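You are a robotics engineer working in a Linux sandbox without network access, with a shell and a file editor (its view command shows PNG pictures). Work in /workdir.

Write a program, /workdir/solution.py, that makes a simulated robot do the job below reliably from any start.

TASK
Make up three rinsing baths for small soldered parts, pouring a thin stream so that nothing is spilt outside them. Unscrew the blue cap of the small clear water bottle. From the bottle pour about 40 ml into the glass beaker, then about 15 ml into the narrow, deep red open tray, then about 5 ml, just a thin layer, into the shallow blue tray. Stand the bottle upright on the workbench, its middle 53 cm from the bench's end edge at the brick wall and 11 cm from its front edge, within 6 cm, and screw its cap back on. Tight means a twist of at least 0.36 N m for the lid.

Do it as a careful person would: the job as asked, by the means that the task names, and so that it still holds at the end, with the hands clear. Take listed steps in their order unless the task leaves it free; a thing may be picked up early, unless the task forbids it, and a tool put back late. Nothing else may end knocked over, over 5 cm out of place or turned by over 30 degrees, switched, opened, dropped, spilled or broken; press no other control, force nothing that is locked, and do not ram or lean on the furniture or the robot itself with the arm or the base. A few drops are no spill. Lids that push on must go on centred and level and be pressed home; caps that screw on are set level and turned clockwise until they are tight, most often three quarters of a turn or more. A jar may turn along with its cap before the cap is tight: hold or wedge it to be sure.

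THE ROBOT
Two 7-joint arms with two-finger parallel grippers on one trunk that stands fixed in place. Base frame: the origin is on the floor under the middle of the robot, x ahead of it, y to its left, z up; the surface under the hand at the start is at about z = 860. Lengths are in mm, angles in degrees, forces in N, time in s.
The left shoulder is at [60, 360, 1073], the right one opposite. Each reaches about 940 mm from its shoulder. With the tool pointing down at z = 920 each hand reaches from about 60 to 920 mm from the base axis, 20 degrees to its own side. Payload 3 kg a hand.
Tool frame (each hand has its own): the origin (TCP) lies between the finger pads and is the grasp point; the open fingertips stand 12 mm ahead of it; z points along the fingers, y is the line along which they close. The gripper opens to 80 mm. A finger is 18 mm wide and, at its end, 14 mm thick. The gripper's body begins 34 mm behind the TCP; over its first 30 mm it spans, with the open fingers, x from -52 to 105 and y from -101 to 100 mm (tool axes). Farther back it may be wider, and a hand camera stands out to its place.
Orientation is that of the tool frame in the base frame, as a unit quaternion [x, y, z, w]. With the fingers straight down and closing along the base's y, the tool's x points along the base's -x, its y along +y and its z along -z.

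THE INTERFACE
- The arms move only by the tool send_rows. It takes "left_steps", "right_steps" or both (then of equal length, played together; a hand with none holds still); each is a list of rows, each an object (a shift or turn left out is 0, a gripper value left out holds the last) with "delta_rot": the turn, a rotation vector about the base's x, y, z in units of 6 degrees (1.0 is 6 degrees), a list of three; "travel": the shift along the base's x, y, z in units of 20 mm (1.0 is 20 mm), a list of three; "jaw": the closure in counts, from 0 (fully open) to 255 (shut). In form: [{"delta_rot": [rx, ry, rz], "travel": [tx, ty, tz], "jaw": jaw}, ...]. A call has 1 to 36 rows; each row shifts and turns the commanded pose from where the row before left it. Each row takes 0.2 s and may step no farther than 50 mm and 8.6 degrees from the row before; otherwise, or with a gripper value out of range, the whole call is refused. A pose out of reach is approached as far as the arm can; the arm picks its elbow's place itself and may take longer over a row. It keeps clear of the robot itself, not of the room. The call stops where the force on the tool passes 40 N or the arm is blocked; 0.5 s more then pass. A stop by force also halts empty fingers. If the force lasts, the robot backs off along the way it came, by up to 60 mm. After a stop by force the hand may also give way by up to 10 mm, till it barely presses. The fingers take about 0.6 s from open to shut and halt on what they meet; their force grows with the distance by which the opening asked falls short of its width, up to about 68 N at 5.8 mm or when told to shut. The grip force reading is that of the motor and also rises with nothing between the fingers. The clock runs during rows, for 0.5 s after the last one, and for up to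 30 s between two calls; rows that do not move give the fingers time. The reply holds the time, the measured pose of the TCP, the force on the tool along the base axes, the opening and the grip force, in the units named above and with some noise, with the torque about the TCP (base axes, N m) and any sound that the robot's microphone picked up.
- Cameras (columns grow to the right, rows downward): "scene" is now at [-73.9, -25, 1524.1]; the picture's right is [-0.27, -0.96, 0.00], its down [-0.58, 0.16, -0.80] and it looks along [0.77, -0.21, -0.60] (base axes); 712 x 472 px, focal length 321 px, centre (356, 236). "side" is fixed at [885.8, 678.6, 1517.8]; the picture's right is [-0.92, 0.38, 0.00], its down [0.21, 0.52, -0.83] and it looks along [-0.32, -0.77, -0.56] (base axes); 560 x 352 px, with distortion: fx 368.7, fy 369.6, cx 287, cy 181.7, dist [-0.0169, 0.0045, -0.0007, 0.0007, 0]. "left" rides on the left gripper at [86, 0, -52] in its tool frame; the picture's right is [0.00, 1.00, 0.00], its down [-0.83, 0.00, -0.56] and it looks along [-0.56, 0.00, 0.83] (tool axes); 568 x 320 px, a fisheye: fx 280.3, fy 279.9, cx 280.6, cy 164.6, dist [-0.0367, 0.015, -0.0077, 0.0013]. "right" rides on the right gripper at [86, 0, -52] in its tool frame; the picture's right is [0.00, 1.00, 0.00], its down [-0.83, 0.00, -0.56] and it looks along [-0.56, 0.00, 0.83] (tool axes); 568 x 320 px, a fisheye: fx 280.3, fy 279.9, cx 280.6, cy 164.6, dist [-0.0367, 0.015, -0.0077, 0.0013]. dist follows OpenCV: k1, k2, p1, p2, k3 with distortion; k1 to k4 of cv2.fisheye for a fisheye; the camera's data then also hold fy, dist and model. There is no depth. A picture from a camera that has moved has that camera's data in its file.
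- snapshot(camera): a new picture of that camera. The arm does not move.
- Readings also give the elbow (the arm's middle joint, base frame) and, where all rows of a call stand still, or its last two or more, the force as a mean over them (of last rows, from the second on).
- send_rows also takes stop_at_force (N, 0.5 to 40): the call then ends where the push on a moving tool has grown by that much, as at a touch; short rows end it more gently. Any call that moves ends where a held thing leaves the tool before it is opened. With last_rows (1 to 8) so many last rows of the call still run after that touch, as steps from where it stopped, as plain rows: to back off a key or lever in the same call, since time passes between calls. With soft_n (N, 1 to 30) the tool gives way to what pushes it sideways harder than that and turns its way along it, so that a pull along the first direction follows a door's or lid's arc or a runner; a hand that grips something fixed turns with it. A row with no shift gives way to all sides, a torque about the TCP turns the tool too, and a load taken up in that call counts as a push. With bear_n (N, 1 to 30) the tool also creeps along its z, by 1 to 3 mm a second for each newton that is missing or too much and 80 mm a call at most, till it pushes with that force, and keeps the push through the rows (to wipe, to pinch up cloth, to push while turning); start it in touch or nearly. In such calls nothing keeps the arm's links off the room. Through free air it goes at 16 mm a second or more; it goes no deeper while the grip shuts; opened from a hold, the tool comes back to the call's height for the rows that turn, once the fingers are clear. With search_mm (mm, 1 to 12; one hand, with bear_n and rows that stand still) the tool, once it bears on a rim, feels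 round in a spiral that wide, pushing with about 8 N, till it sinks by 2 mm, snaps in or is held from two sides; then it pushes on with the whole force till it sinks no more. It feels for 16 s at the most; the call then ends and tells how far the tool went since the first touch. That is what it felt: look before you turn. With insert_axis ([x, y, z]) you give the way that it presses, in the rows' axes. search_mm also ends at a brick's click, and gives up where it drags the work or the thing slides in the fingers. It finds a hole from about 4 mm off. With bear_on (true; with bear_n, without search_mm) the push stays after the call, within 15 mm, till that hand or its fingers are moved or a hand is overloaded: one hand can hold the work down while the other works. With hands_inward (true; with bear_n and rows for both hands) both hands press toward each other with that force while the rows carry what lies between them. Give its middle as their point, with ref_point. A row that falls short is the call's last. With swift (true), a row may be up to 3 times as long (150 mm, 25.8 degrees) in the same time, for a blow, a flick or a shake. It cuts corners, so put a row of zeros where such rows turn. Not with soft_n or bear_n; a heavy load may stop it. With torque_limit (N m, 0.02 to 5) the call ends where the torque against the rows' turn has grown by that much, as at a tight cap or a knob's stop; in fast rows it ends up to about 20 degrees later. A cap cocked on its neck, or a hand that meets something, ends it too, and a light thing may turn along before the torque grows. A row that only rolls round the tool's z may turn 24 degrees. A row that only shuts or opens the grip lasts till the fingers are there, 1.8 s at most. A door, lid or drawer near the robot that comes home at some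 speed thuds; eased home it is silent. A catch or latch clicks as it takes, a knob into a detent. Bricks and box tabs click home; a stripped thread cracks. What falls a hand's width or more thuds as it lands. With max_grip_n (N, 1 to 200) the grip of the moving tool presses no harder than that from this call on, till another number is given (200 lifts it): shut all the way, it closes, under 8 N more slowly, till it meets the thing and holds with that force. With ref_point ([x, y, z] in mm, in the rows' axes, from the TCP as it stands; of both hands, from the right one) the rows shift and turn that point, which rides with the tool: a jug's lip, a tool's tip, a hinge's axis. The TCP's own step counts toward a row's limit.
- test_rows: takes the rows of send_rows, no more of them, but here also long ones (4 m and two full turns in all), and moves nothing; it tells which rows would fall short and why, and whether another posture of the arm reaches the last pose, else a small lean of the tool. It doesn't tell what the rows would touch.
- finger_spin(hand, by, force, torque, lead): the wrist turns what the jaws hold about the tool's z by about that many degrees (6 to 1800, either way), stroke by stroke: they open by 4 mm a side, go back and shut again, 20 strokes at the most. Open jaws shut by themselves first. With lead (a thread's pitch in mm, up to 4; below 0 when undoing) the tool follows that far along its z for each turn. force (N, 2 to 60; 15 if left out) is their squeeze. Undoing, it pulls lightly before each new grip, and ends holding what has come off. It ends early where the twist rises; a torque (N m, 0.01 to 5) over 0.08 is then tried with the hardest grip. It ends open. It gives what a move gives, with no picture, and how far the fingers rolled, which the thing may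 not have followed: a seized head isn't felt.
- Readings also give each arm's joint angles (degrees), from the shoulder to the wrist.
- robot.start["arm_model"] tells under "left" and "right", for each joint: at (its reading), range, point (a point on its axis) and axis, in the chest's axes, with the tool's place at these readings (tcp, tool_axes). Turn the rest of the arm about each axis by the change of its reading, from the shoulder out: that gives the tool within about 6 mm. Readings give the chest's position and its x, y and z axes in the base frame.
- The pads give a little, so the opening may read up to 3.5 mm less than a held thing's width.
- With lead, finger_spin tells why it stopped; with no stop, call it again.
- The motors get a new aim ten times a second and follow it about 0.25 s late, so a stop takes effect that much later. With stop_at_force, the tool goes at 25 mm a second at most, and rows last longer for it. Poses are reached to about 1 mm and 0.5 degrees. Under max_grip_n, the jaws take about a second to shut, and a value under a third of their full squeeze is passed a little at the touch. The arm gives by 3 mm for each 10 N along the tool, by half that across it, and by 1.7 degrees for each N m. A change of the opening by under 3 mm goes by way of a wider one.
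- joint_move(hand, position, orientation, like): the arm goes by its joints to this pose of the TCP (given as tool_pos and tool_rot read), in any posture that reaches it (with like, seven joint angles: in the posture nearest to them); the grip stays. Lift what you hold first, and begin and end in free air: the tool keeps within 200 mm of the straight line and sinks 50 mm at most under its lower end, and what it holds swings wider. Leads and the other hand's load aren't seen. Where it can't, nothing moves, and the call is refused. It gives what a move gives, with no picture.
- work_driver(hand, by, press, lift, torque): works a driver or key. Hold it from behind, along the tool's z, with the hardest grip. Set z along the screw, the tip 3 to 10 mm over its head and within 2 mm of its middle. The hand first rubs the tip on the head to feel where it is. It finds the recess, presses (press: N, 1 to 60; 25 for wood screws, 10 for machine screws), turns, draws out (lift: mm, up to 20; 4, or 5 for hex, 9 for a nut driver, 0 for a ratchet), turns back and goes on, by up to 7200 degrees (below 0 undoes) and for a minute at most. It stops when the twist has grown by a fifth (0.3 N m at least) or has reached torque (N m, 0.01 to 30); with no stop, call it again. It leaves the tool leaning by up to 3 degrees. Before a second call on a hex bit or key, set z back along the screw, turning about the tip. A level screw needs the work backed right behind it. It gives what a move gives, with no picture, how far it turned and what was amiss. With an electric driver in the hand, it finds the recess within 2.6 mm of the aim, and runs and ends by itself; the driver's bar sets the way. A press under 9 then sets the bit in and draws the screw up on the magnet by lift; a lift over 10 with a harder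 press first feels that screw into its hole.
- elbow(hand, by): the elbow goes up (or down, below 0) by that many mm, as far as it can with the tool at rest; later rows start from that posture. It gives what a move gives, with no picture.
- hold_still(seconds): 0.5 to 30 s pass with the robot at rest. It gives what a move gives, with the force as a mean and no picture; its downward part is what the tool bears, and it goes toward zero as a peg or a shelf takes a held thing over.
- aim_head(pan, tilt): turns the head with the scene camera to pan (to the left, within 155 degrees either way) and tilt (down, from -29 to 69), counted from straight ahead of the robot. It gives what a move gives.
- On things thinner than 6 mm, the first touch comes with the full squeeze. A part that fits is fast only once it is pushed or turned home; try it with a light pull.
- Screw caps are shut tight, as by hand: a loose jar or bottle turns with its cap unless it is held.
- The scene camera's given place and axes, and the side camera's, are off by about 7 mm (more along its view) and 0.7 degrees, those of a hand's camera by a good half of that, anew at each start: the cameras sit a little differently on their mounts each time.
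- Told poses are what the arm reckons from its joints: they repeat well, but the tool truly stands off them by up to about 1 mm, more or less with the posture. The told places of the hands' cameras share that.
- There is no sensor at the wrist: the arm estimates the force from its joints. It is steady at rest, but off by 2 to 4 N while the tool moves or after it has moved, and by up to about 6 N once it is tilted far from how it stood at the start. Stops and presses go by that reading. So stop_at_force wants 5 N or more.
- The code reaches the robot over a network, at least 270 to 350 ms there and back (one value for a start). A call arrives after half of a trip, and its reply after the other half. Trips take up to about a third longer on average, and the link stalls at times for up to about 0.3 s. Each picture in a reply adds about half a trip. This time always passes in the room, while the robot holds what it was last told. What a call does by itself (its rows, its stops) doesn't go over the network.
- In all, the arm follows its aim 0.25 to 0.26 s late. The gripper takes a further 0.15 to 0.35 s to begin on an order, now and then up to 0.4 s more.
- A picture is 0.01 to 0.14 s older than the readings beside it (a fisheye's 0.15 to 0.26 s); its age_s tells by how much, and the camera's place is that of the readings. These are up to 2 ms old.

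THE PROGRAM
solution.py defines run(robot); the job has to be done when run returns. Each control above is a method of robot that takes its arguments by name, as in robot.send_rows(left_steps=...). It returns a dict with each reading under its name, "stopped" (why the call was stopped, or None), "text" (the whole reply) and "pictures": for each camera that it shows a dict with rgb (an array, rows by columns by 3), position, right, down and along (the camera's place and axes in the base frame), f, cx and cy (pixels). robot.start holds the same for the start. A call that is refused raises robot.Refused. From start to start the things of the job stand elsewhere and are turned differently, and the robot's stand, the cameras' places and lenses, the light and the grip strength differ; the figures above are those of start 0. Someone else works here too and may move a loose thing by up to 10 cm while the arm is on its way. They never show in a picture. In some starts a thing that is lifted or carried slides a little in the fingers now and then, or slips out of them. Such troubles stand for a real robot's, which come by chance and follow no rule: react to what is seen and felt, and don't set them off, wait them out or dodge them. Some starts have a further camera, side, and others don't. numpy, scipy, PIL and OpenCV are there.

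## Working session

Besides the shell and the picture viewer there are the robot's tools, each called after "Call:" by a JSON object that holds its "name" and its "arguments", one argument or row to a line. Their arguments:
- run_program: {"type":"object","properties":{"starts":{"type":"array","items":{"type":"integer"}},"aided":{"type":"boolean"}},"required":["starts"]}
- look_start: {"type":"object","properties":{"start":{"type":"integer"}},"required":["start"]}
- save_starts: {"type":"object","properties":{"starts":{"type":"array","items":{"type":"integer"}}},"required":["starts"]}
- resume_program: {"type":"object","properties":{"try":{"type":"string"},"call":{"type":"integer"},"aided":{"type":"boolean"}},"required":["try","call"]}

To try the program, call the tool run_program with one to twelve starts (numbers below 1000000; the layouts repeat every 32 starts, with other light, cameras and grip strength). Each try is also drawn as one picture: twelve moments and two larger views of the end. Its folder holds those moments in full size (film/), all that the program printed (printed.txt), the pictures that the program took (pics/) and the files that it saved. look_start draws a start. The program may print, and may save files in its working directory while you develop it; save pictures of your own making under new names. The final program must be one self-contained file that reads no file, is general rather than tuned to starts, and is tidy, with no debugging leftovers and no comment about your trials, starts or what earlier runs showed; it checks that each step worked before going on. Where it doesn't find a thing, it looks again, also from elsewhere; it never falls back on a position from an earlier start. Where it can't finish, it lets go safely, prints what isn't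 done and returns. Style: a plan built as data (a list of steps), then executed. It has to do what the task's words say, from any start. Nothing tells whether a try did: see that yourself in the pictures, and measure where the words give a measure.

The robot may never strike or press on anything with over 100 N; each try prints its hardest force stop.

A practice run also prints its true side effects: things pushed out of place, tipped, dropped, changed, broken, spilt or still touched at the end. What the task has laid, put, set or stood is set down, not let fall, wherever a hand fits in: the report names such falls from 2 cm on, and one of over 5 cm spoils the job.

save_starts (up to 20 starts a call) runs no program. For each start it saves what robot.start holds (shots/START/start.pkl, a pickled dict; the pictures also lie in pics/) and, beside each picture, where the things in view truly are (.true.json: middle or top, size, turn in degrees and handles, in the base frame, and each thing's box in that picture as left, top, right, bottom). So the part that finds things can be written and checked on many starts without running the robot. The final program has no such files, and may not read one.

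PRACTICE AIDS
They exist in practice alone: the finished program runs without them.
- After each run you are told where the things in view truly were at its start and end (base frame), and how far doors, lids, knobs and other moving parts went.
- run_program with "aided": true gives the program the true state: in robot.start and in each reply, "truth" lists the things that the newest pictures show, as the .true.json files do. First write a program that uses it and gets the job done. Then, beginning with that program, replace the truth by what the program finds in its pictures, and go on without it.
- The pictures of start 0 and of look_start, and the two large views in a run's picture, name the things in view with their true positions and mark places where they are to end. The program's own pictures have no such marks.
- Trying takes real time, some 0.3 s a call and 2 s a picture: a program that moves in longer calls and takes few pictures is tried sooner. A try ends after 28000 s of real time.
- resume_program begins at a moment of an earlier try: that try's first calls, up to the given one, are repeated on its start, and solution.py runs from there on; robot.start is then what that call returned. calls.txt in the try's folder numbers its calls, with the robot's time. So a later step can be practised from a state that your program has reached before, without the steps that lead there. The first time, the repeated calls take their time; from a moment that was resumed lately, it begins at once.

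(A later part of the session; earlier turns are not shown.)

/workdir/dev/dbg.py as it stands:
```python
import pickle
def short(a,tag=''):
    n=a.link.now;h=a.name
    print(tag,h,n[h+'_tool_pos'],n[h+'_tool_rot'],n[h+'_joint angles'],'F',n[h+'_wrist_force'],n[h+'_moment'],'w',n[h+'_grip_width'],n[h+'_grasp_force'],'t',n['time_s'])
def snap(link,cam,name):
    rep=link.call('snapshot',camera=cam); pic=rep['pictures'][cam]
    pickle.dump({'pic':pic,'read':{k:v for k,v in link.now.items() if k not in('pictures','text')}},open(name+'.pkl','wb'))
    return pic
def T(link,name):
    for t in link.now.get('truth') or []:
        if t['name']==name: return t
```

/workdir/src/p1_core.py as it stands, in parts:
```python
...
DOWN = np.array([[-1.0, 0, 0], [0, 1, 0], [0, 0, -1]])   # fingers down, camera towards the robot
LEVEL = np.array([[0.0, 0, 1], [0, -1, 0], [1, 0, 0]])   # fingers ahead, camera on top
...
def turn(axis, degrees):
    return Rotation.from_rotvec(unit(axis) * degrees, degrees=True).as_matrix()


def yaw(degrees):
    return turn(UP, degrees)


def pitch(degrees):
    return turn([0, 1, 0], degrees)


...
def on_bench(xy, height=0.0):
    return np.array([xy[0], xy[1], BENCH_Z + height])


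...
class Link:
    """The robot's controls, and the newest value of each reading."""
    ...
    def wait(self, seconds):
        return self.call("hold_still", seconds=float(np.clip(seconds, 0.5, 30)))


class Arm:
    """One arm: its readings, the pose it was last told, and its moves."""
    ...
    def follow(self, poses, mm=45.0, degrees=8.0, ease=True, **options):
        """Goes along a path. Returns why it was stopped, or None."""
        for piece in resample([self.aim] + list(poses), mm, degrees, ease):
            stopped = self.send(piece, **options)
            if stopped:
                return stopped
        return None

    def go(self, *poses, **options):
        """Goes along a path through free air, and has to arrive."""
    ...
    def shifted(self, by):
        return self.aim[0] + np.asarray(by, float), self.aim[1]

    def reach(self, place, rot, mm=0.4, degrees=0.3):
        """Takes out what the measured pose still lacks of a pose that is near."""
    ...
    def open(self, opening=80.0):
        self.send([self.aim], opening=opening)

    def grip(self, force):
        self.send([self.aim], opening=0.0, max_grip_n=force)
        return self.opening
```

```bash
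cd /workdir; cat > dev/e6.py <<'E'
def run(robot):
    k=Link(robot); L=Arm(k,'left'); R=Arm(k,'right')
    B=np.array([695,-93.]); fx,ey=540,-500; K=np.array([721,-211.])
    Rg=yaw(-8)@LEVEL
    R.reach(on_bench(B,63),Rg); R.open(); R.go((on_bench(B,63),Rg)); R.reach(on_bench(B,63),Rg); R.grip(50); short(R)
    def weigh(n):
        S=np.array([890,-200.]); Rs=yaw(-15)@LEVEL
        R.go((on_bench(B,190),Rg)); R.go((on_bench(S,190),Rs),mm=30); R.go((on_bench(S,63+25),Rs),mm=20)
        print(R.follow([R.shifted([0,0,-12])],mm=2,stop_at_force=6)); short(R)
        R.open(); a=R.aim; k.wait(2); snap(k,'right','w%da'%n)
        R.go((a[0]-85*Rs[:,2]+[0,0,60],Rs),mm=15); snap(k,'right','w%db'%n); print(T(k,'water bottle'))
        R.go(a,mm=15); R.grip(50); R.go(R.shifted([0,0,110]),mm=20); R.go((on_bench(B,190),Rg),mm=30)
    def gauge(n):
        R.go((on_bench(B,90),Rg),mm=15)
        for j,w in enumerate((0.5,2,3)):
            k.wait(w); snap(k,'right','g%d_%d'%(n,j))
    gauge(0)
    weigh(0)
    gauge(1)
E
cat src/p1_core.py dev/dbg.py dev/e6.py > solution.py; tail -1 runs/010_start30/calls.txt
```

```text
49 94.9 s send_rows
```

Call:
{"name": "resume_program", "arguments": {
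  "try": "010_start30",
  "call": 49,
  "aided": true
}}

```text
start 30: the program crashed; ended at 126 s after 19 calls; force stops 0; side effects: water bottle is still touched; beaker is still touched; picture: runs/011_start30/film.png
truly, at the start (base frame, mm): water bottle middle [695.0, -93.0, 934.0], turned -101.0 degrees; lab beaker middle [721.0, -211.0, 907.0], turned -122.0 degrees; small red tray middle [629.0, 146.0, 870.0], turned 87.0 degrees; blue load tray middle [753.0, 7.0, 864.0], turned 47.0 degrees; workbench right end top [730.0, -170.0, 860.0], turned -90.0 degrees; lid middle [695.0, -93.0, 1003.0], turned -101.0 degrees; vice jaw middle [494.0, -370.0, 930.0], slid to 0.0 (shut 0.0, open 80.0); vice screw bar middle [420.0, -370.0, 906.0], turned to 0.0 degrees (shut 0.0, open 200.0)
truly, at the end (base frame, mm): water bottle middle [895.0, -198.0, 985.0], turned -109.0 degrees; lab beaker middle [721.0, -210.0, 908.0], turned -122.0 degrees; small red tray middle [629.0, 146.0, 870.0], turned 87.0 degrees; blue load tray middle [753.0, 7.0, 864.0], turned 47.0 degrees; workbench right end top [730.0, -170.0, 860.0], turned -90.0 degrees; parts scale middle [915.0, -210.0, 869.0], turned -90.0 degrees; parts scale tare button middle [829.0, -265.0, 879.0], slid to -0.0 (shut 0.0, open 2.0); AA cell middle [950.0, -90.0, 867.0], turned 9.0 degrees; AA cell middle [946.0, -64.0, 867.0], turned 4.0 degrees; cell tester middle [865.0, -45.0, 871.0], turned -90.0 degrees; AA cell middle [950.0, -38.0, 867.0], turned -1.0 degrees; AA cell middle [946.0, -12.0, 867.0], turned -6.0 degrees; insulating tape middle [1085.0, -165.0, 869.0], turned -90.0 degrees; steel parts dish middle [1100.0, -290.0, 881.0], turned -90.0 degrees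; sealed battery middle [1078.0, -4.0, 881.0], turned -90.0 degrees; sponge middle [1100.0, -411.0, 876.0]
truly, parts that move: vice jaw slides from 0 (shut) to 80 (open) mm: 0 at the start, 0 to 0 on the way, 0 at the end; vice screw bar turns from 0 (shut) to 200 (open) degrees: 0 at the start, 0 to 0 on the way, 0 at the end; parts scale tare button slides from 0 (shut) to 2 (open) mm: -0 at the start, -0 to -0 on the way, -0 at the end; hook down button slides from 0 (shut) to 3 (open) mm: -0 at the start, -0 to -0 on the way, -0 at the end; test button slides from 0 (shut) to 3 (open) mm: -0 at the start, -0 to -0 on the way, -0 at the end
 right [695.2, -92.8, 923.6] [0.706, -0.046, 0.705, 0.046] [17.6, 32.8, 14.8, 118.6, -140.2, 71.5, -24.7] F [-2.3, 5.5, -1.9] [-0.25, 0.1, -1.06] w 54.9 51.1 t 106.1
Traceback (most recent call last):
  File "solution.py", line 208, in run
    weigh(0)
    ~~~~~^^^
  File "solution.py", line 198, in weigh
    R.go((on_bench(B,190),Rg)); R.go((on_bench(S,190),Rs),mm=30); R.go((on_bench(S,63+25),Rs),mm=20)
                                                                  ~~~~^^^^^^^^^^^^^^^^^^^^^^^^^^^^^^
  File "solution.py", line 155, in go
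    raise Failed(f"the {self.name} arm did not get where it was sent")
<run_path>.Failed: the right arm did not get where it was sent
```

```bash
cd /workdir; cat > dev/e7.py <<'E'
def run(robot):
    k=Link(robot); L=Arm(k,'left'); R=Arm(k,'right')
    B=np.array(T(k,'water bottle')['centre'][:2]); W=T(k,'workbench right end')['top']; fx,ey=W[0]-190,W[1]-330
    L.go((np.array([450,450,1250.]),DOWN))
    Rg=yaw(-8)@LEVEL
    R.go((np.array([560,-170,1130.]),turn([1,0,-1],-90)@DOWN),(on_bench(B,200)-90*Rg[:,2],Rg)); short(R)
    R.go((on_bench(B,63)-90*Rg[:,2],Rg)); snap(k,'right','pre')
    R.go((on_bench(B,63),Rg),mm=15); R.reach(on_bench(B,63),Rg); snap(k,'right','at'); print(R.grip(50)); short(R); snap(k,'right','held')
    L.go((on_bench(B+[-50,100],260),yaw(-48)@DOWN),(on_bench(B,185),yaw(-48)@DOWN),opening=44); snap(k,'left','above')
    z=148
    L.go((on_bench(B,z),yaw(-48)@DOWN),mm=15); L.reach(on_bench(B,z),yaw(-48)@DOWN); short(L)
    for i in range(8):
        L.grip(45)
        s=L.follow([(on_bench(B,z+0.67),yaw(32)@DOWN)],degrees=8); z+=0.67; short(L,s); short(R)
        snap(k,'right','u%d'%i); print(T(k,'lid'),T(k,'water bottle')['yaw'])
        if i>=4:
            s=L.follow([L.shifted([0,0,8])],mm=2,stop_at_force=8); short(L,('pull',s))
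            if not s: break
            L.go((on_bench(B,z),yaw(32)@DOWN))
        L.open(40); L.go((on_bench(B,z),yaw(-48)@DOWN))
    L.go(L.shifted([0,0,40]),mm=10); snap(k,'right','open'); snap(k,'left','capheld')
    P=[fx+90,400]
    L.go((on_bench(B+[-50,150],200),yaw(20)@DOWN),(on_bench(P,200),DOWN)); L.go((on_bench(P,25),DOWN)); print(L.follow([L.shifted([0,0,-20])],mm=3,stop_at_force=6)); short(L)
    L.open(50); L.go(L.shifted([0,0,100])); snap(k,'left','capdown'); L.go((np.array([450,450,1250.]),DOWN))
E
cat src/p1_core.py dev/dbg.py dev/e7.py > solution.py
cat > dev/e8.py <<'E'
def run(robot):
    k=Link(robot); L=Arm(k,'left'); R=Arm(k,'right')
    B=np.array([642,-39.]); fx,ey=540,-550; K=np.array([715,-414.])
    Rg=yaw(-8)@LEVEL
    R.reach(on_bench(B,63),Rg); R.open(); R.go((on_bench(B,63),Rg)); R.reach(on_bench(B,63),Rg); R.grip(50); short(R)
    def weigh(n):
        S=np.array([885,-240.]); Rs=yaw(-18)@LEVEL
        R.go((on_bench(B,110),Rg)); R.go((on_bench(S,110),Rs),mm=30); R.go((on_bench(S,63+25),Rs),mm=20)
        print(R.follow([R.shifted([0,0,-12])],mm=2,stop_at_force=6)); short(R,'scale')
        R.open(); a=R.aim; k.wait(2)
        R.go((a[0]-85*Rs[:,2]+[0,0,20],Rs),mm=15); snap(k,'right','w%d'%n); print(T(k,'water bottle'))
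        a=(on_bench(S,63+18),Rs)
        R.go(a,mm=15); R.reach(*a); R.grip(50); short(R,'grasp'); snap(k,'right','s%d'%n); R.go(R.shifted([0,0,40]),mm=20); R.go((on_bench(B,120),Rg),mm=30)
    def gauge(n):
        R.go((on_bench(B,120),Rg),mm=15)
        for j,w in enumerate((0.5,4)):
            k.wait(w); snap(k,'right','g%s_%d'%(n,j))
    lip=np.array([85,0,11.5]); psi=-50
    def pose(th):
        r=yaw(psi)@pitch(th)@LEVEL
        return on_bench(K,95+20+100*max(0,math.cos(math.radians(th))-0.1))-10*yaw(psi)[:,0]-r@lip,r
    def th(): return math.degrees(math.acos(R.pose[1][2,0]))
    def log(n): print('P',n,k.now['time_s'],round(th(),2),k.now['right_joint angles'])
    def pour(n,a,T_):
        via=(on_bench([640,-200],190),yaw(-30)@pitch(40)@LEVEL)
        R.go((on_bench(B,160),Rg),via,pose(70),mm=20,degrees=4); snap(k,'right','v%d'%n)
        R.go(*[pose(t) for t in np.linspace(71,80,10)],mm=5,degrees=2); k.wait(2); log(n)
        R.go(*[pose(t) for t in np.linspace(80.5,a,10)],mm=5,degrees=0.5); log(n)
        snap(k,'right','p%d_0'%n); log(n); k.wait(T_); log(n); snap(k,'right','p%d_1'%n); log(n)
        R.go(*[pose(t) for t in np.linspace(a-1,a-6,6)],mm=5,degrees=2,ease=False); log(n); k.wait(1)
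        R.go(pose(70),mm=5,degrees=2)
        R.go(via,(on_bench(B,160),Rg),mm=20,degrees=4)
    weigh(0); gauge('0b')
    for n,(a,t) in enumerate(((85,10),(87,10),(88,30),(91,4),(91,20),(94,5)),1):
        pour(n,a,t); gauge('%da'%n); weigh(n); gauge('%db'%n)
E
```

```text
(no output)
```

Call:
{"name": "run_program", "arguments": {
  "starts": [20],
  "aided": true
}}

```text
start 20: the program ran to its end; ended at 97 s after 48 calls; force stops 0; side effects: water bottle is still touched; picture: runs/012_start20/film.png
truly, at the start (base frame, mm): water bottle middle [642.0, -39.0, 934.0], turned 53.0 degrees; lab beaker middle [715.0, -414.0, 907.0], turned -58.0 degrees; small red tray middle [809.0, 235.0, 870.0], turned -127.0 degrees; blue load tray middle [734.0, -49.0, 864.0], turned -109.0 degrees; workbench right end top [730.0, -220.0, 860.0], turned -90.0 degrees; lid middle [642.0, -39.0, 1003.0], turned 53.0 degrees; vice jaw middle [494.0, -420.0, 930.0], slid to 0.0 (shut 0.0, open 80.0); vice screw bar middle [420.0, -420.0, 906.0], turned to 0.0 degrees (shut 0.0, open 200.0); copper wire coil middle [853.0, 82.0, 862.0], turned 90.0 degrees; solder coil middle [923.0, 345.0, 917.0], turned -118.0 degrees; brass wire coil middle [830.0, 44.0, 862.0], turned 130.0 degrees; crane boom middle [970.0, 296.0, 952.0], turned to -0.0 degrees (shut 0.0, open 360.0)
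truly, at the end (base frame, mm): water bottle middle [642.0, -39.0, 934.0], turned 53.0 degrees; lab beaker middle [715.0, -414.0, 907.0], turned -58.0 degrees; small red tray middle [809.0, 235.0, 870.0], turned -127.0 degrees; blue load tray middle [734.0, -49.0, 864.0], turned -109.0 degrees; workbench right end top [730.0, -220.0, 860.0], turned -90.0 degrees; brass wire coil middle [830.0, 44.0, 862.0], turned 130.0 degrees; cell tester middle [865.0, -95.0, 871.0], turned -90.0 degrees; copper wire coil middle [853.0, 82.0, 862.0], turned 90.0 degrees; test button middle [885.0, -122.0, 884.0], slid to -0.0 (shut 0.0, open 3.0); AA cell middle [946.0, -62.0, 867.0], turned -6.0 degrees; AA cell middle [950.0, -88.0, 867.0], turned -1.0 degrees; AA cell middle [946.0, -114.0, 867.0], turned 4.0 degrees; AA cell middle [950.0, -140.0, 867.0], turned 9.0 degrees; parts scale tare button middle [829.0, -315.0, 879.0], slid to -0.0 (shut 0.0, open 2.0); big flat screwdriver middle [980.0, 102.0, 875.0], turned 63.0 degrees; parts scale middle [915.0, -260.0, 869.0], turned -90.0 degrees
truly, parts that move: vice jaw slides from 0 (shut) to 80 (open) mm: 0 at the start, 0 to 0 on the way, 0 at the end; vice screw bar turns from 0 (shut) to 200 (open) degrees: 0 at the start, 0 to 0 on the way, 0 at the end; crane boom turns from 0 (shut) to 360 (open) degrees: -0 at the start, -0 to -0 on the way, -0 at the end; test button slides from 0 (shut) to 3 (open) mm: -0 at the start, -0 to -0 on the way, -0 at the end; parts scale tare button slides from 0 (shut) to 2 (open) mm: -0 at the start, -0 to -0 on the way, -0 at the end; hook down button slides from 0 (shut) to 3 (open) mm: -0 at the start, -0 to -0 on the way, -0 at the end; hook up button slides from 0 (shut)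 to 3 (open) mm: -0 at the start, -0 to -0 on the way, -0 at the end; hoist line slides from -30 (shut) to 46 (open) mm: 0 at the start, 0 to 0 on the way, 0 at the end
5
{'name': 'lid', 'centre': [642.0, -39.0, 1004.0], 'size': [30.0, 30.0, 16.0], 'yaw': 133.0, 'tilt': 0, 'foot_top_z': [996.0, 1012.0]} 53.0
None left [642.1, -38.6, 1008.7] [-0.276, 0.961, 0.002, -0.002] [34.1, 31.3, 0.4, 83.1, -0.2, 65.9, 66.6] F [-0.1, -1.6, -0.2] [0.18, -0.01, -0.21] w 28.5 41.4 t 43.1
 right [641.7, -38.8, 923.2] [0.704, -0.05, 0.707, 0.051] [19.7, 32.8, 21.7, 121.7, -134.0, 79.4, -27.7] F [-2.8, 1.3, 2.7] [-0.25, 0.51, 0.38] w 55.1 49.0 t 43.1
{'name': 'lid', 'centre': [642.0, -39.0, 1005.0], 'size': [30.0, 30.0, 16.0], 'yaw': -147.0, 'tilt': 0, 'foot_top_z': [997.0, 1013.0]} 53.0
None left [642.2, -39.0, 1009.6] [-0.275, 0.962, 0.0, 0.001] [33.9, 31.1, 0.7, 83.4, -0.5, 65.5, 66.6] F [-0.4, -0.4, 0.5] [0.06, -0.11, -0.15] w 28.6 35.6 t 54.2
 right [641.7, -38.8, 923.2] [0.704, -0.05, 0.707, 0.05] [19.7, 32.8, 21.7, 121.7, -133.9, 79.3, -27.5] F [-1.3, 1.0, 2.0] [-0.36, 0.31, 0.27] w 55.1 49.2 t 54.2
{'name': 'lid', 'centre': [642.0, -39.0, 1006.0], 'size': [30.0, 30.0, 16.0], 'yaw': -67.0, 'tilt': 0, 'foot_top_z': [998.0, 1014.0]} 53.0
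None left [642.1, -38.8, 1010.2] [-0.277, 0.961, 0.001, 0.001] [33.8, 31.1, 0.8, 83.3, -0.6, 65.6, 66.9] F [-0.2, -1.8, 0.7] [0.07, 0.13, -0.05] w 28.7 40.7 t 64.9
 right [641.8, -38.9, 923.2] [0.705, -0.051, 0.706, 0.05] [19.7, 32.8, 21.7, 121.7, -133.9, 79.3, -27.5] F [-0.1, 1.3, 2.2] [-0.11, 0.33, 0.15] w 55.1 49.2 t 64.9
{'name': 'lid', 'centre': [642.0, -39.0, 1007.0], 'size': [30.0, 30.0, 16.0], 'yaw': 13.0, 'tilt': 0, 'foot_top_z': [999.0, 1015.0]} 53.0
None left [642.2, -38.8, 1011.3] [-0.274, 0.962, -0.001, -0.001] [33.5, 31.1, 1.1, 83.3, -0.5, 65.7, 66.5] F [0.4, -1.9, 0.2] [0.17, 0.01, -0.25] w 28.9 36.1 t 75.9
 right [641.8, -38.9, 923.2] [0.704, -0.051, 0.706, 0.049] [19.7, 32.8, 21.7, 121.7, -133.9, 79.3, -27.5] F [0.0, 1.3, 3.1] [-0.16, 0.43, 0.13] w 55.1 49.5 t 75.9
{'name': 'lid', 'centre': [642.0, -39.0, 1007.0], 'size': [30.0, 30.0, 16.0], 'yaw': 92.0, 'tilt': 0, 'foot_top_z': [999.0, 1016.0]} 53.0
('pull', None) left [642.2, -38.4, 1019.3] [-0.275, 0.961, -0.001, -0.001] [33.5, 30.7, 1.1, 82.6, -0.5, 66.7, 66.5] F [-0.1, -1.9, 0.6] [0.25, -0.15, -0.16] w 28.9 35.7 t 78.5
stopped in row 9 (left hand): the force on the tool changed by as much as was asked; the commanded pose now lies on the row's line, as far along as the tool got
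 left [630.1, 399.9, 872.3] [-0.002, 1.0, 0.0, -0.001] [9.1, 21.4, -13.0, 122.6, 7.9, 36.9, -9.3] F [0.3, -1.5, 1.6] [0.22, 0.14, -0.17] w 28.9 35.9 t 89.9
```

```bash
cd /workdir && ls && cat src/p1_core.py
```

```text
dev
mont.py
pics
runs
sh.py
shots
solution.py
src
start0
summ.py
t1.py
v
import math

import cv2
import numpy as np
from scipy import ndimage
from scipy.optimize import least_squares
from scipy.spatial.transform import Rotation, Slerp

# ---------------------------------------------------------------- geometry (mm, degrees)

BENCH_Z = 860.0
UP = np.array([0.0, 0.0, 1.0])
DOWN = np.array([[-1.0, 0, 0], [0, 1, 0], [0, 0, -1]])   # fingers down, camera towards the robot
LEVEL = np.array([[0.0, 0, 1], [0, -1, 0], [1, 0, 0]])   # fingers ahead, camera on top


class Failed(Exception):
    """A step cannot be finished."""


def unit(v):
    v = np.asarray(v, float)
    return v / np.linalg.norm(v, axis=-1, keepdims=True)


def turn(axis, degrees):
    return Rotation.from_rotvec(unit(axis) * degrees, degrees=True).as_matrix()


def yaw(degrees):
    return turn(UP, degrees)


def pitch(degrees):
    return turn([0, 1, 0], degrees)


def heading(v):
    return math.degrees(math.atan2(v[1], v[0]))


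def wrap(degrees, period=360.0):
    return (degrees + period / 2) % period - period / 2


def on_bench(xy, height=0.0):
    return np.array([xy[0], xy[1], BENCH_Z + height])


def rotation_between(a, b):
    return Rotation.from_matrix(b @ a.T).as_rotvec(degrees=True)


def circle(radius, z=0.0, n=48):
    a = np.linspace(0, 2 * np.pi, n, endpoint=False)
    return np.stack([radius * np.cos(a), radius * np.sin(a), np.full(n, float(z))], -1)


def resample(poses, mm, degrees, ease=True):
    """Poses along a path, at most mm and degrees apart, in pieces that fit one call each."""
    places = np.array([p for p, _ in poses], float)
    turns = Rotation.from_matrix([r for _, r in poses])
    steps = np.maximum(np.linalg.norm(np.diff(places, axis=0), axis=1) / mm,
                       np.degrees((turns[1:] * turns[:-1].inv()).magnitude()) / degrees)
    along = np.r_[0.0, np.cumsum(steps + 1e-6)]
    between = Slerp(along, turns)
    count = math.ceil(along[-1] / 32)
    length = along[-1] / count
    rows = math.ceil(length - 1e-3) + (3 if ease and length > 1 else 0)
    speed = np.ones(max(rows, 1))
    if ease and length > 1:
        speed = np.minimum(1.0, np.minimum(np.arange(rows) + 1, rows - np.arange(rows)) / 3)
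    pieces = []
    for k in range(count):
        s = np.minimum((k + np.cumsum(speed) / speed.sum()) * length, along[-1])
        xyz = np.stack([np.interp(s, along, c) for c in places.T], -1)
        pieces.append(list(zip(xyz, between(s).as_matrix())))
    return pieces


# ---------------------------------------------------------------- the robot

class Link:
    """The robot's controls, and the newest value of each reading."""

    def __init__(self, robot):
        self.robot = robot
        self.now = dict(robot.start)

    def call(self, control, **arguments):
        reply = getattr(self.robot, control)(**arguments)
        self.now.update(reply)
        return reply

    def wait(self, seconds):
        return self.call("hold_still", seconds=float(np.clip(seconds, 0.5, 30)))


class Arm:
    """One arm: its readings, the pose it was last told, and its moves."""

    def __init__(self, link, name):
        self.link, self.name = link, name
        self.side = 1 if name == "left" else -1
        model = link.now["arm_model"][name]
        self.shoulder = np.array(link.now["chest position"]) + model["point"][0]
        self.aim = self.pose

    def reading(self, what):
        return np.array(self.link.now[f"{self.name}_{what}"], float)

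    @property
    def pose(self):
        return self.reading("tool_pos"), Rotation.from_quat(self.reading("tool_rot")).as_matrix()

    @property
    def opening(self):
        return float(self.reading("grip_width"))

    @staticmethod
    def rows(start, poses):
        rows = []
        for place, rot in poses:
            rows.append({"travel": ((place - start[0]) / 20).tolist(),
                         "delta_rot": (rotation_between(start[1], rot) / 6).tolist()})
            start = (place, rot)
        return rows

    def send(self, poses, opening=None, **options):
        """One call through these poses. Returns why it was stopped, or None."""
        rows = self.rows(self.aim, poses)
        if opening is not None:
            rows[0]["jaw"] = int(round(255 * (1 - opening / 80)))
        stopped = self.link.call("send_rows", **{f"{self.name}_steps": rows}, **options)["stopped"]
        self.aim = self.pose if stopped else poses[-1]
        return stopped

    def follow(self, poses, mm=45.0, degrees=8.0, ease=True, **options):
        """Goes along a path. Returns why it was stopped, or None."""
        for piece in resample([self.aim] + list(poses), mm, degrees, ease):
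            stopped = self.send(piece, **options)
            if stopped:
                return stopped
        return None

    def go(self, *poses, **options):
        """Goes along a path through free air, and has to arrive."""
        stopped = self.follow(poses, **options)
        if stopped:
            raise Failed(f"the {self.name} arm was stopped on its way: {stopped}")
        place, rot = self.pose
        if (np.linalg.norm(place - self.aim[0]) > 8
                or np.linalg.norm(rotation_between(rot, self.aim[1])) > 4):
            self.aim = self.pose
            raise Failed(f"the {self.name} arm did not get where it was sent")

    def shifted(self, by):
        return self.aim[0] + np.asarray(by, float), self.aim[1]

    def reach(self, place, rot, mm=0.4, degrees=0.3):
        """Takes out what the measured pose still lacks of a pose that is near."""
        for _ in range(3):
            here, turned = self.pose
            if (np.linalg.norm(place - here) < mm
                    and np.linalg.norm(rotation_between(turned, rot)) < degrees):
                return
            self.go((self.aim[0] + place - here, rot @ turned.T @ self.aim[1]), mm=8, degrees=3)

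    def can_follow(self, poses):
        rows = self.rows(self.aim, poses)
        reply = self.link.call("test_rows", **{f"{self.name}_steps": rows})
        return not any("fall short" in key for key in reply)

    def open(self, opening=80.0):
        self.send([self.aim], opening=opening)

    def grip(self, force):
        self.send([self.aim], opening=0.0, max_grip_n=force)
        return self.opening
```

```bash
cd /workdir && cat dev/dbg.py && cat dev/e7.py && cat dev/e8.py && cat dev/cam.py && ls runs dev v
```

```text
import pickle
def short(a,tag=''):
    n=a.link.now;h=a.name
    print(tag,h,n[h+'_tool_pos'],n[h+'_tool_rot'],n[h+'_joint angles'],'F',n[h+'_wrist_force'],n[h+'_moment'],'w',n[h+'_grip_width'],n[h+'_grasp_force'],'t',n['time_s'])
def snap(link,cam,name):
    rep=link.call('snapshot',camera=cam); pic=rep['pictures'][cam]
    pickle.dump({'pic':pic,'read':{k:v for k,v in link.now.items() if k not in('pictures','text')}},open(name+'.pkl','wb'))
    return pic
def T(link,name):
    for t in link.now.get('truth') or []:
        if t['name']==name: return t
def run(robot):
    k=Link(robot); L=Arm(k,'left'); R=Arm(k,'right')
    B=np.array(T(k,'water bottle')['centre'][:2]); W=T(k,'workbench right end')['top']; fx,ey=W[0]-190,W[1]-330
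    L.go((np.array([450,450,1250.]),DOWN))
    Rg=yaw(-8)@LEVEL
    R.go((np.array([560,-170,1130.]),turn([1,0,-1],-90)@DOWN),(on_bench(B,200)-90*Rg[:,2],Rg)); short(R)
    R.go((on_bench(B,63)-90*Rg[:,2],Rg)); snap(k,'right','pre')
    R.go((on_bench(B,63),Rg),mm=15); R.reach(on_bench(B,63),Rg); snap(k,'right','at'); print(R.grip(50)); short(R); snap(k,'right','held')
    L.go((on_bench(B+[-50,100],260),yaw(-48)@DOWN),(on_bench(B,185),yaw(-48)@DOWN),opening=44); snap(k,'left','above')
    z=148
    L.go((on_bench(B,z),yaw(-48)@DOWN),mm=15); L.reach(on_bench(B,z),yaw(-48)@DOWN); short(L)
    for i in range(8):
        L.grip(45)
        s=L.follow([(on_bench(B,z+0.67),yaw(32)@DOWN)],degrees=8); z+=0.67; short(L,s); short(R)
        snap(k,'right','u%d'%i); print(T(k,'lid'),T(k,'water bottle')['yaw'])
        if i>=4:
            s=L.follow([L.shifted([0,0,8])],mm=2,stop_at_force=8); short(L,('pull',s))
            if not s: break
            L.go((on_bench(B,z),yaw(32)@DOWN))
        L.open(40); L.go((on_bench(B,z),yaw(-48)@DOWN))
    L.go(L.shifted([0,0,40]),mm=10); snap(k,'right','open'); snap(k,'left','capheld')
    P=[fx+90,400]
    L.go((on_bench(B+[-50,150],200),yaw(20)@DOWN),(on_bench(P,200),DOWN)); L.go((on_bench(P,25),DOWN)); print(L.follow([L.shifted([0,0,-20])],mm=3,stop_at_force=6)); short(L)
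    L.open(50); L.go(L.shifted([0,0,100])); snap(k,'left','capdown'); L.go((np.array([450,450,1250.]),DOWN))
def run(robot):
    k=Link(robot); L=Arm(k,'left'); R=Arm(k,'right')
    B=np.array([642,-39.]); fx,ey=540,-550; K=np.array([715,-414.])
    Rg=yaw(-8)@LEVEL
    R.reach(on_bench(B,63),Rg); R.open(); R.go((on_bench(B,63),Rg)); R.reach(on_bench(B,63),Rg); R.grip(50); short(R)
    def weigh(n):
        S=np.array([885,-240.]); Rs=yaw(-18)@LEVEL
        R.go((on_bench(B,110),Rg)); R.go((on_bench(S,110),Rs),mm=30); R.go((on_bench(S,63+25),Rs),mm=20)
        print(R.follow([R.shifted([0,0,-12])],mm=2,stop_at_force=6)); short(R,'scale')
        R.open(); a=R.aim; k.wait(2)
        R.go((a[0]-85*Rs[:,2]+[0,0,20],Rs),mm=15); snap(k,'right','w%d'%n); print(T(k,'water bottle'))
        a=(on_bench(S,63+18),Rs)
        R.go(a,mm=15); R.reach(*a); R.grip(50); short(R,'grasp'); snap(k,'right','s%d'%n); R.go(R.shifted([0,0,40]),mm=20); R.go((on_bench(B,120),Rg),mm=30)
    def gauge(n):
        R.go((on_bench(B,120),Rg),mm=15)
        for j,w in enumerate((0.5,4)):
            k.wait(w); snap(k,'right','g%s_%d'%(n,j))
    lip=np.array([85,0,11.5]); psi=-50
    def pose(th):
        r=yaw(psi)@pitch(th)@LEVEL
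        return on_bench(K,95+20+100*max(0,math.cos(math.radians(th))-0.1))-10*yaw(psi)[:,0]-r@lip,r
    def th(): return math.degrees(math.acos(R.pose[1][2,0]))
    def log(n): print('P',n,k.now['time_s'],round(th(),2),k.now['right_joint angles'])
    def pour(n,a,T_):
        via=(on_bench([640,-200],190),yaw(-30)@pitch(40)@LEVEL)
        R.go((on_bench(B,160),Rg),via,pose(70),mm=20,degrees=4); snap(k,'right','v%d'%n)
        R.go(*[pose(t) for t in np.linspace(71,80,10)],mm=5,degrees=2); k.wait(2); log(n)
        R.go(*[pose(t) for t in np.linspace(80.5,a,10)],mm=5,degrees=0.5); log(n)
        snap(k,'right','p%d_0'%n); log(n); k.wait(T_); log(n); snap(k,'right','p%d_1'%n); log(n)
        R.go(*[pose(t) for t in np.linspace(a-1,a-6,6)],mm=5,degrees=2,ease=False); log(n); k.wait(1)
        R.go(pose(70),mm=5,degrees=2)
        R.go(via,(on_bench(B,160),Rg),mm=20,degrees=4)
    weigh(0); gauge('0b')
    for n,(a,t) in enumerate(((85,10),(87,10),(88,30),(91,4),(91,20),(94,5)),1):
        pour(n,a,t); gauge('%da'%n); weigh(n); gauge('%db'%n)
import numpy as np, cv2, pickle, json, glob
class Cam:
    def __init__(s,pic,dp=(0,0,0),dr=(0,0,0)):
        s.pic=pic; s.rgb=pic['rgb']; s.R=np.array([pic['right'],pic['down'],pic['along']],float)
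        s.p=np.array(pic['position'],float)+s.R.T@np.array(dp,float)
        s.R=cv2.Rodrigues(np.radians(np.array(dr,float)))[0]@s.R
        s.f=np.array([pic['f'],pic.get('fy',pic['f'])]); s.c=np.array([pic['cx'],pic['cy']])
        s.model=pic.get('model'); s.k=np.array(pic.get('dist',[0,0,0,0,0]),float)
    def px(s,P):
        X=(np.asarray(P,float)-s.p)@s.R.T
        if s.model=='fisheye':
            r=np.hypot(X[...,0],X[...,1])+1e-9; t=np.arctan2(r,X[...,2]); t2=t*t
            d=t*(1+t2*(s.k[0]+t2*(s.k[1]+t2*(s.k[2]+t2*s.k[3]))))
            u=X[...,:2]*(d/r)[...,None]
        else:
            u=X[...,:2]/X[...,2:]; r2=(u*u).sum(-1,keepdims=True); u=u*(1+s.k[0]*r2+s.k[1]*r2*r2)
        return u*s.f+s.c
    def ray(s,uv):
        u=(np.asarray(uv,float)-s.c)/s.f
        if s.model=='fisheye':
            d=np.linalg.norm(u,axis=-1)+1e-9; t=d.copy()
            for _ in range(8):
                t2=t*t; t=d/(1+t2*(s.k[0]+t2*(s.k[1]+t2*(s.k[2]+t2*s.k[3]))))
            X=np.concatenate([u*(np.sin(t)/d)[...,None],np.cos(t)[...,None]],-1)
        else:
            v=u.copy()
            for _ in range(5):
                r2=(v*v).sum(-1,keepdims=True); v=u/(1+s.k[0]*r2+s.k[1]*r2*r2)
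            X=np.concatenate([v,np.ones_like(v[...,:1])],-1); X/=np.linalg.norm(X,axis=-1,keepdims=True)
        return X@s.R
    def hit(s,uv,z):
        d=s.ray(uv); return s.p+d*((z-s.p[2])/d[...,2])[...,None]
    def warp(s,P):
        m=s.px(P).astype(np.float32); return cv2.remap(s.rgb,m[...,0],m[...,1],cv2.INTER_CUBIC)
def plane(o,u,v,nu,nv):
    a,b=np.meshgrid(np.arange(nu),np.arange(nv)); return np.array(o,float)+a[...,None]*np.array(u,float)+b[...,None]*np.array(v,float)
def start(i): return pickle.load(open(f'shots/{i}/start.pkl','rb'))
def truth(i):
    T={}
    for f in glob.glob(f'shots/{i%32}/pics/*.true.json'):
        for t in json.load(open(f))['things']: T[t['name']]=t
    return T
def tri(*obs):
    A=np.zeros((3,3));b=np.zeros(3)
    for c,uv in obs:
        d=c.ray(np.array(uv,float)); M=np.eye(3)-np.outer(d,d); A+=M;b+=M@c.p
    return np.linalg.solve(A,b)
dev:
base.py
cam.py
dbg.py
e1.py
e2.py
e3.py
e4.py
e5.py
e5b.py
e6.py
e7.py
e8.py
study.py

runs:
003_start0
004_start0
005_start0
006_start0
007_start0
008_start0
009_start30
010_start30
011_start30
012_start20

v:
a.png
b.png
c.png
```

```bash
cd /workdir && cat src/p1_core.py dev/dbg.py dev/e8.py > solution.py && tail -3 runs/012_start20/calls.txt | cut -c1-200
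```

```text
46 93.4 s send_rows
47 93.7 s snapshot
48 96.8 s send_rows
```

Call:
{"name": "resume_program", "arguments": {
  "try": "012_start20",
  "call": 48,
  "aided": true
}}

```text
start 20: the program ran to its end; ended at 687 s after 254 calls; force stops 0; side effects: water bottle is still touched; picture: runs/013_start20/film.png
truly, at the start (base frame, mm): water bottle middle [642.0, -39.0, 934.0], turned 53.0 degrees; lab beaker middle [715.0, -414.0, 907.0], turned -58.0 degrees; small red tray middle [809.0, 235.0, 870.0], turned -127.0 degrees; blue load tray middle [734.0, -49.0, 864.0], turned -109.0 degrees; workbench right end top [730.0, -220.0, 860.0], turned -90.0 degrees; lid middle [642.0, -39.0, 1003.0], turned 53.0 degrees; vice jaw middle [494.0, -420.0, 930.0], slid to 0.0 (shut 0.0, open 80.0); vice screw bar middle [420.0, -420.0, 906.0], turned to 0.0 degrees (shut 0.0, open 200.0); copper wire coil middle [853.0, 82.0, 862.0], turned 90.0 degrees; solder coil middle [923.0, 345.0, 917.0], turned -118.0 degrees; brass wire coil middle [830.0, 44.0, 862.0], turned 130.0 degrees; crane boom middle [970.0, 296.0, 952.0], turned to -0.0 degrees (shut 0.0, open 360.0)
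truly, at the end (base frame, mm): water bottle middle [642.0, -39.0, 992.0], turned 56.0 degrees; lab beaker middle [715.0, -414.0, 907.0], turned -58.0 degrees; small red tray middle [809.0, 235.0, 870.0], turned -127.0 degrees; blue load tray middle [734.0, -49.0, 864.0], turned -109.0 degrees; workbench right end top [730.0, -220.0, 860.0], turned -90.0 degrees; brass wire coil middle [830.0, 44.0, 862.0], turned 130.0 degrees; cell tester middle [865.0, -95.0, 871.0], turned -90.0 degrees; copper wire coil middle [853.0, 82.0, 862.0], turned 90.0 degrees; test button middle [885.0, -122.0, 884.0], slid to -0.0 (shut 0.0, open 3.0); AA cell middle [946.0, -62.0, 867.0], turned -6.0 degrees; AA cell middle [950.0, -88.0, 867.0], turned -1.0 degrees; AA cell middle [946.0, -114.0, 867.0], turned 4.0 degrees; AA cell middle [950.0, -140.0, 867.0], turned 9.0 degrees; parts scale tare button middle [829.0, -315.0, 879.0], slid to -0.0 (shut 0.0, open 2.0); big flat screwdriver middle [980.0, 102.0, 875.0], turned 63.0 degrees; parts scale middle [915.0, -260.0, 869.0], turned -90.0 degrees
truly, parts that move: vice jaw slides from 0 (shut) to 80 (open) mm: 0 at the start, 0 to 0 on the way, 0 at the end; vice screw bar turns from 0 (shut) to 200 (open) degrees: 0 at the start, 0 to 0 on the way, 0 at the end; crane boom turns from 0 (shut) to 360 (open) degrees: -0 at the start, -0 to -0 on the way, -0 at the end; test button slides from 0 (shut) to 3 (open) mm: -0 at the start, -0 to -0 on the way, -0 at the end; parts scale tare button slides from 0 (shut) to 2 (open) mm: -0 at the start, -0 to -0 on the way, -0 at the end; hook down button slides from 0 (shut) to 3 (open) mm: -0 at the start, -0 to -0 on the way, -0 at the end; hook up button slides from 0 (shut)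 to 3 (open) mm: -0 at the start, -0 to -0 on the way, -0 at the end; speed dial turns from -60 (shut) to 60 (open) degrees: -0 at the start, -0 to -0 on the way, -0 at the end
 as the tool got
scale right [884.8, -241.1, 940.7] [0.699, -0.11, 0.698, 0.112] [8.1, 49.2, 6.5, 84.1, -140.8, 53.2, -31.9] F [-0.2, 0.0, 4.4] [-0.03, 0.61, 0.47] w 54.9 48.8 t 478.4
{'name': 'water bottle', 'centre': [885.0, -242.0, 952.0], 'size': [56.0, 56.0, 148.0], 'yaw': 45.0, 'tilt': 0, 'foot_top_z': [878.0, 1026.0]}
grasp right [885.2, -239.6, 941.0] [0.698, -0.109, 0.698, 0.112] [9.2, 49.3, 5.1, 83.8, -140.3, 52.7, -31.5] F [0.0, 0.2, 2.5] [-0.14, 0.61, 0.32] w 54.9 48.7 t 491.4
P 5 517.2 79.73 [-4.4, 11.3, 8.1, 120.2, -14.3, 43.4, -116.7]
P 5 523.1 91.23 [-7.9, 13.5, 10.1, 113.7, -1.8, 53.7, -127.1]
P 5 523.1 91.23 [-7.9, 13.5, 10.1, 113.7, -1.8, 53.7, -127.1]
P 5 544.4 91.23 [-7.9, 13.5, 10.1, 113.8, -1.8, 53.7, -127.1]
P 5 544.4 91.23 [-7.9, 13.5, 10.1, 113.8, -1.8, 53.7, -127.1]
P 5 546.4 85.28 [-6.0, 12.4, 9.1, 117.6, -8.0, 47.6, -121.8]
stopped in row 9 (right hand): the force on the tool changed by as much as was asked; the commanded pose now lies on the row's line, as far along as the tool got
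scale right [884.6, -240.5, 941.1] [0.699, -0.11, 0.698, 0.111] [8.7, 49.1, 5.7, 84.1, -140.6, 52.9, -31.6] F [-0.2, 0.9, 2.1] [-0.21, 0.45, 0.43] w 54.7 48.3 t 574.8
{'name': 'water bottle', 'centre': [885.0, -241.0, 952.0], 'size': [56.0, 56.0, 148.0], 'yaw': 45.0, 'tilt': 0, 'foot_top_z': [878.0, 1026.0]}
grasp right [885.2, -240.1, 940.8] [0.697, -0.112, 0.7, 0.11] [9.8, 49.3, 4.4, 83.9, -140.2, 52.8, -30.6] F [0.4, 0.0, 1.6] [-0.16, 0.4, 0.35] w 54.7 49.2 t 590.2
P 6 616.0 79.99 [-3.8, 11.1, 7.4, 120.4, -13.7, 43.2, -116.8]
P 6 623.0 94.05 [-8.0, 14.0, 9.6, 111.9, 1.0, 56.8, -129.3]
P 6 623.0 94.05 [-8.0, 14.0, 9.6, 111.9, 1.0, 56.8, -129.3]
P 6 629.3 94.0 [-8.0, 14.0, 9.6, 111.9, 0.9, 56.8, -129.3]
P 6 629.3 94.0 [-8.0, 14.0, 9.6, 111.9, 0.9, 56.8, -129.3]
P 6 631.2 88.1 [-6.3, 12.7, 9.0, 116.1, -4.4, 50.0, -124.9]
stopped in row 8 (right hand): the force on the tool changed by as much as was asked; the commanded pose now lies on the row's line, as far along as the tool got
scale right [884.7, -239.4, 940.9] [0.699, -0.109, 0.699, 0.109] [9.1, 49.1, 5.2, 84.1, -140.8, 52.6, -31.0] F [0.4, -0.7, 4.4] [-0.16, 0.56, 0.56] w 54.6 48.5 t 660.0
{'name': 'water bottle', 'centre': [885.0, -240.0, 952.0], 'size': [56.0, 56.0, 148.0], 'yaw': 46.0, 'tilt': 0, 'foot_top_z': [878.0, 1026.0]}
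grasp right [885.1, -240.0, 940.7] [0.698, -0.111, 0.698, 0.111] [10.1, 49.3, 4.0, 83.7, -139.8, 52.4, -30.8] F [-0.4, 1.8, 2.6] [-0.2, 0.6, 0.31] w 54.6 49.2 t 672.6
```

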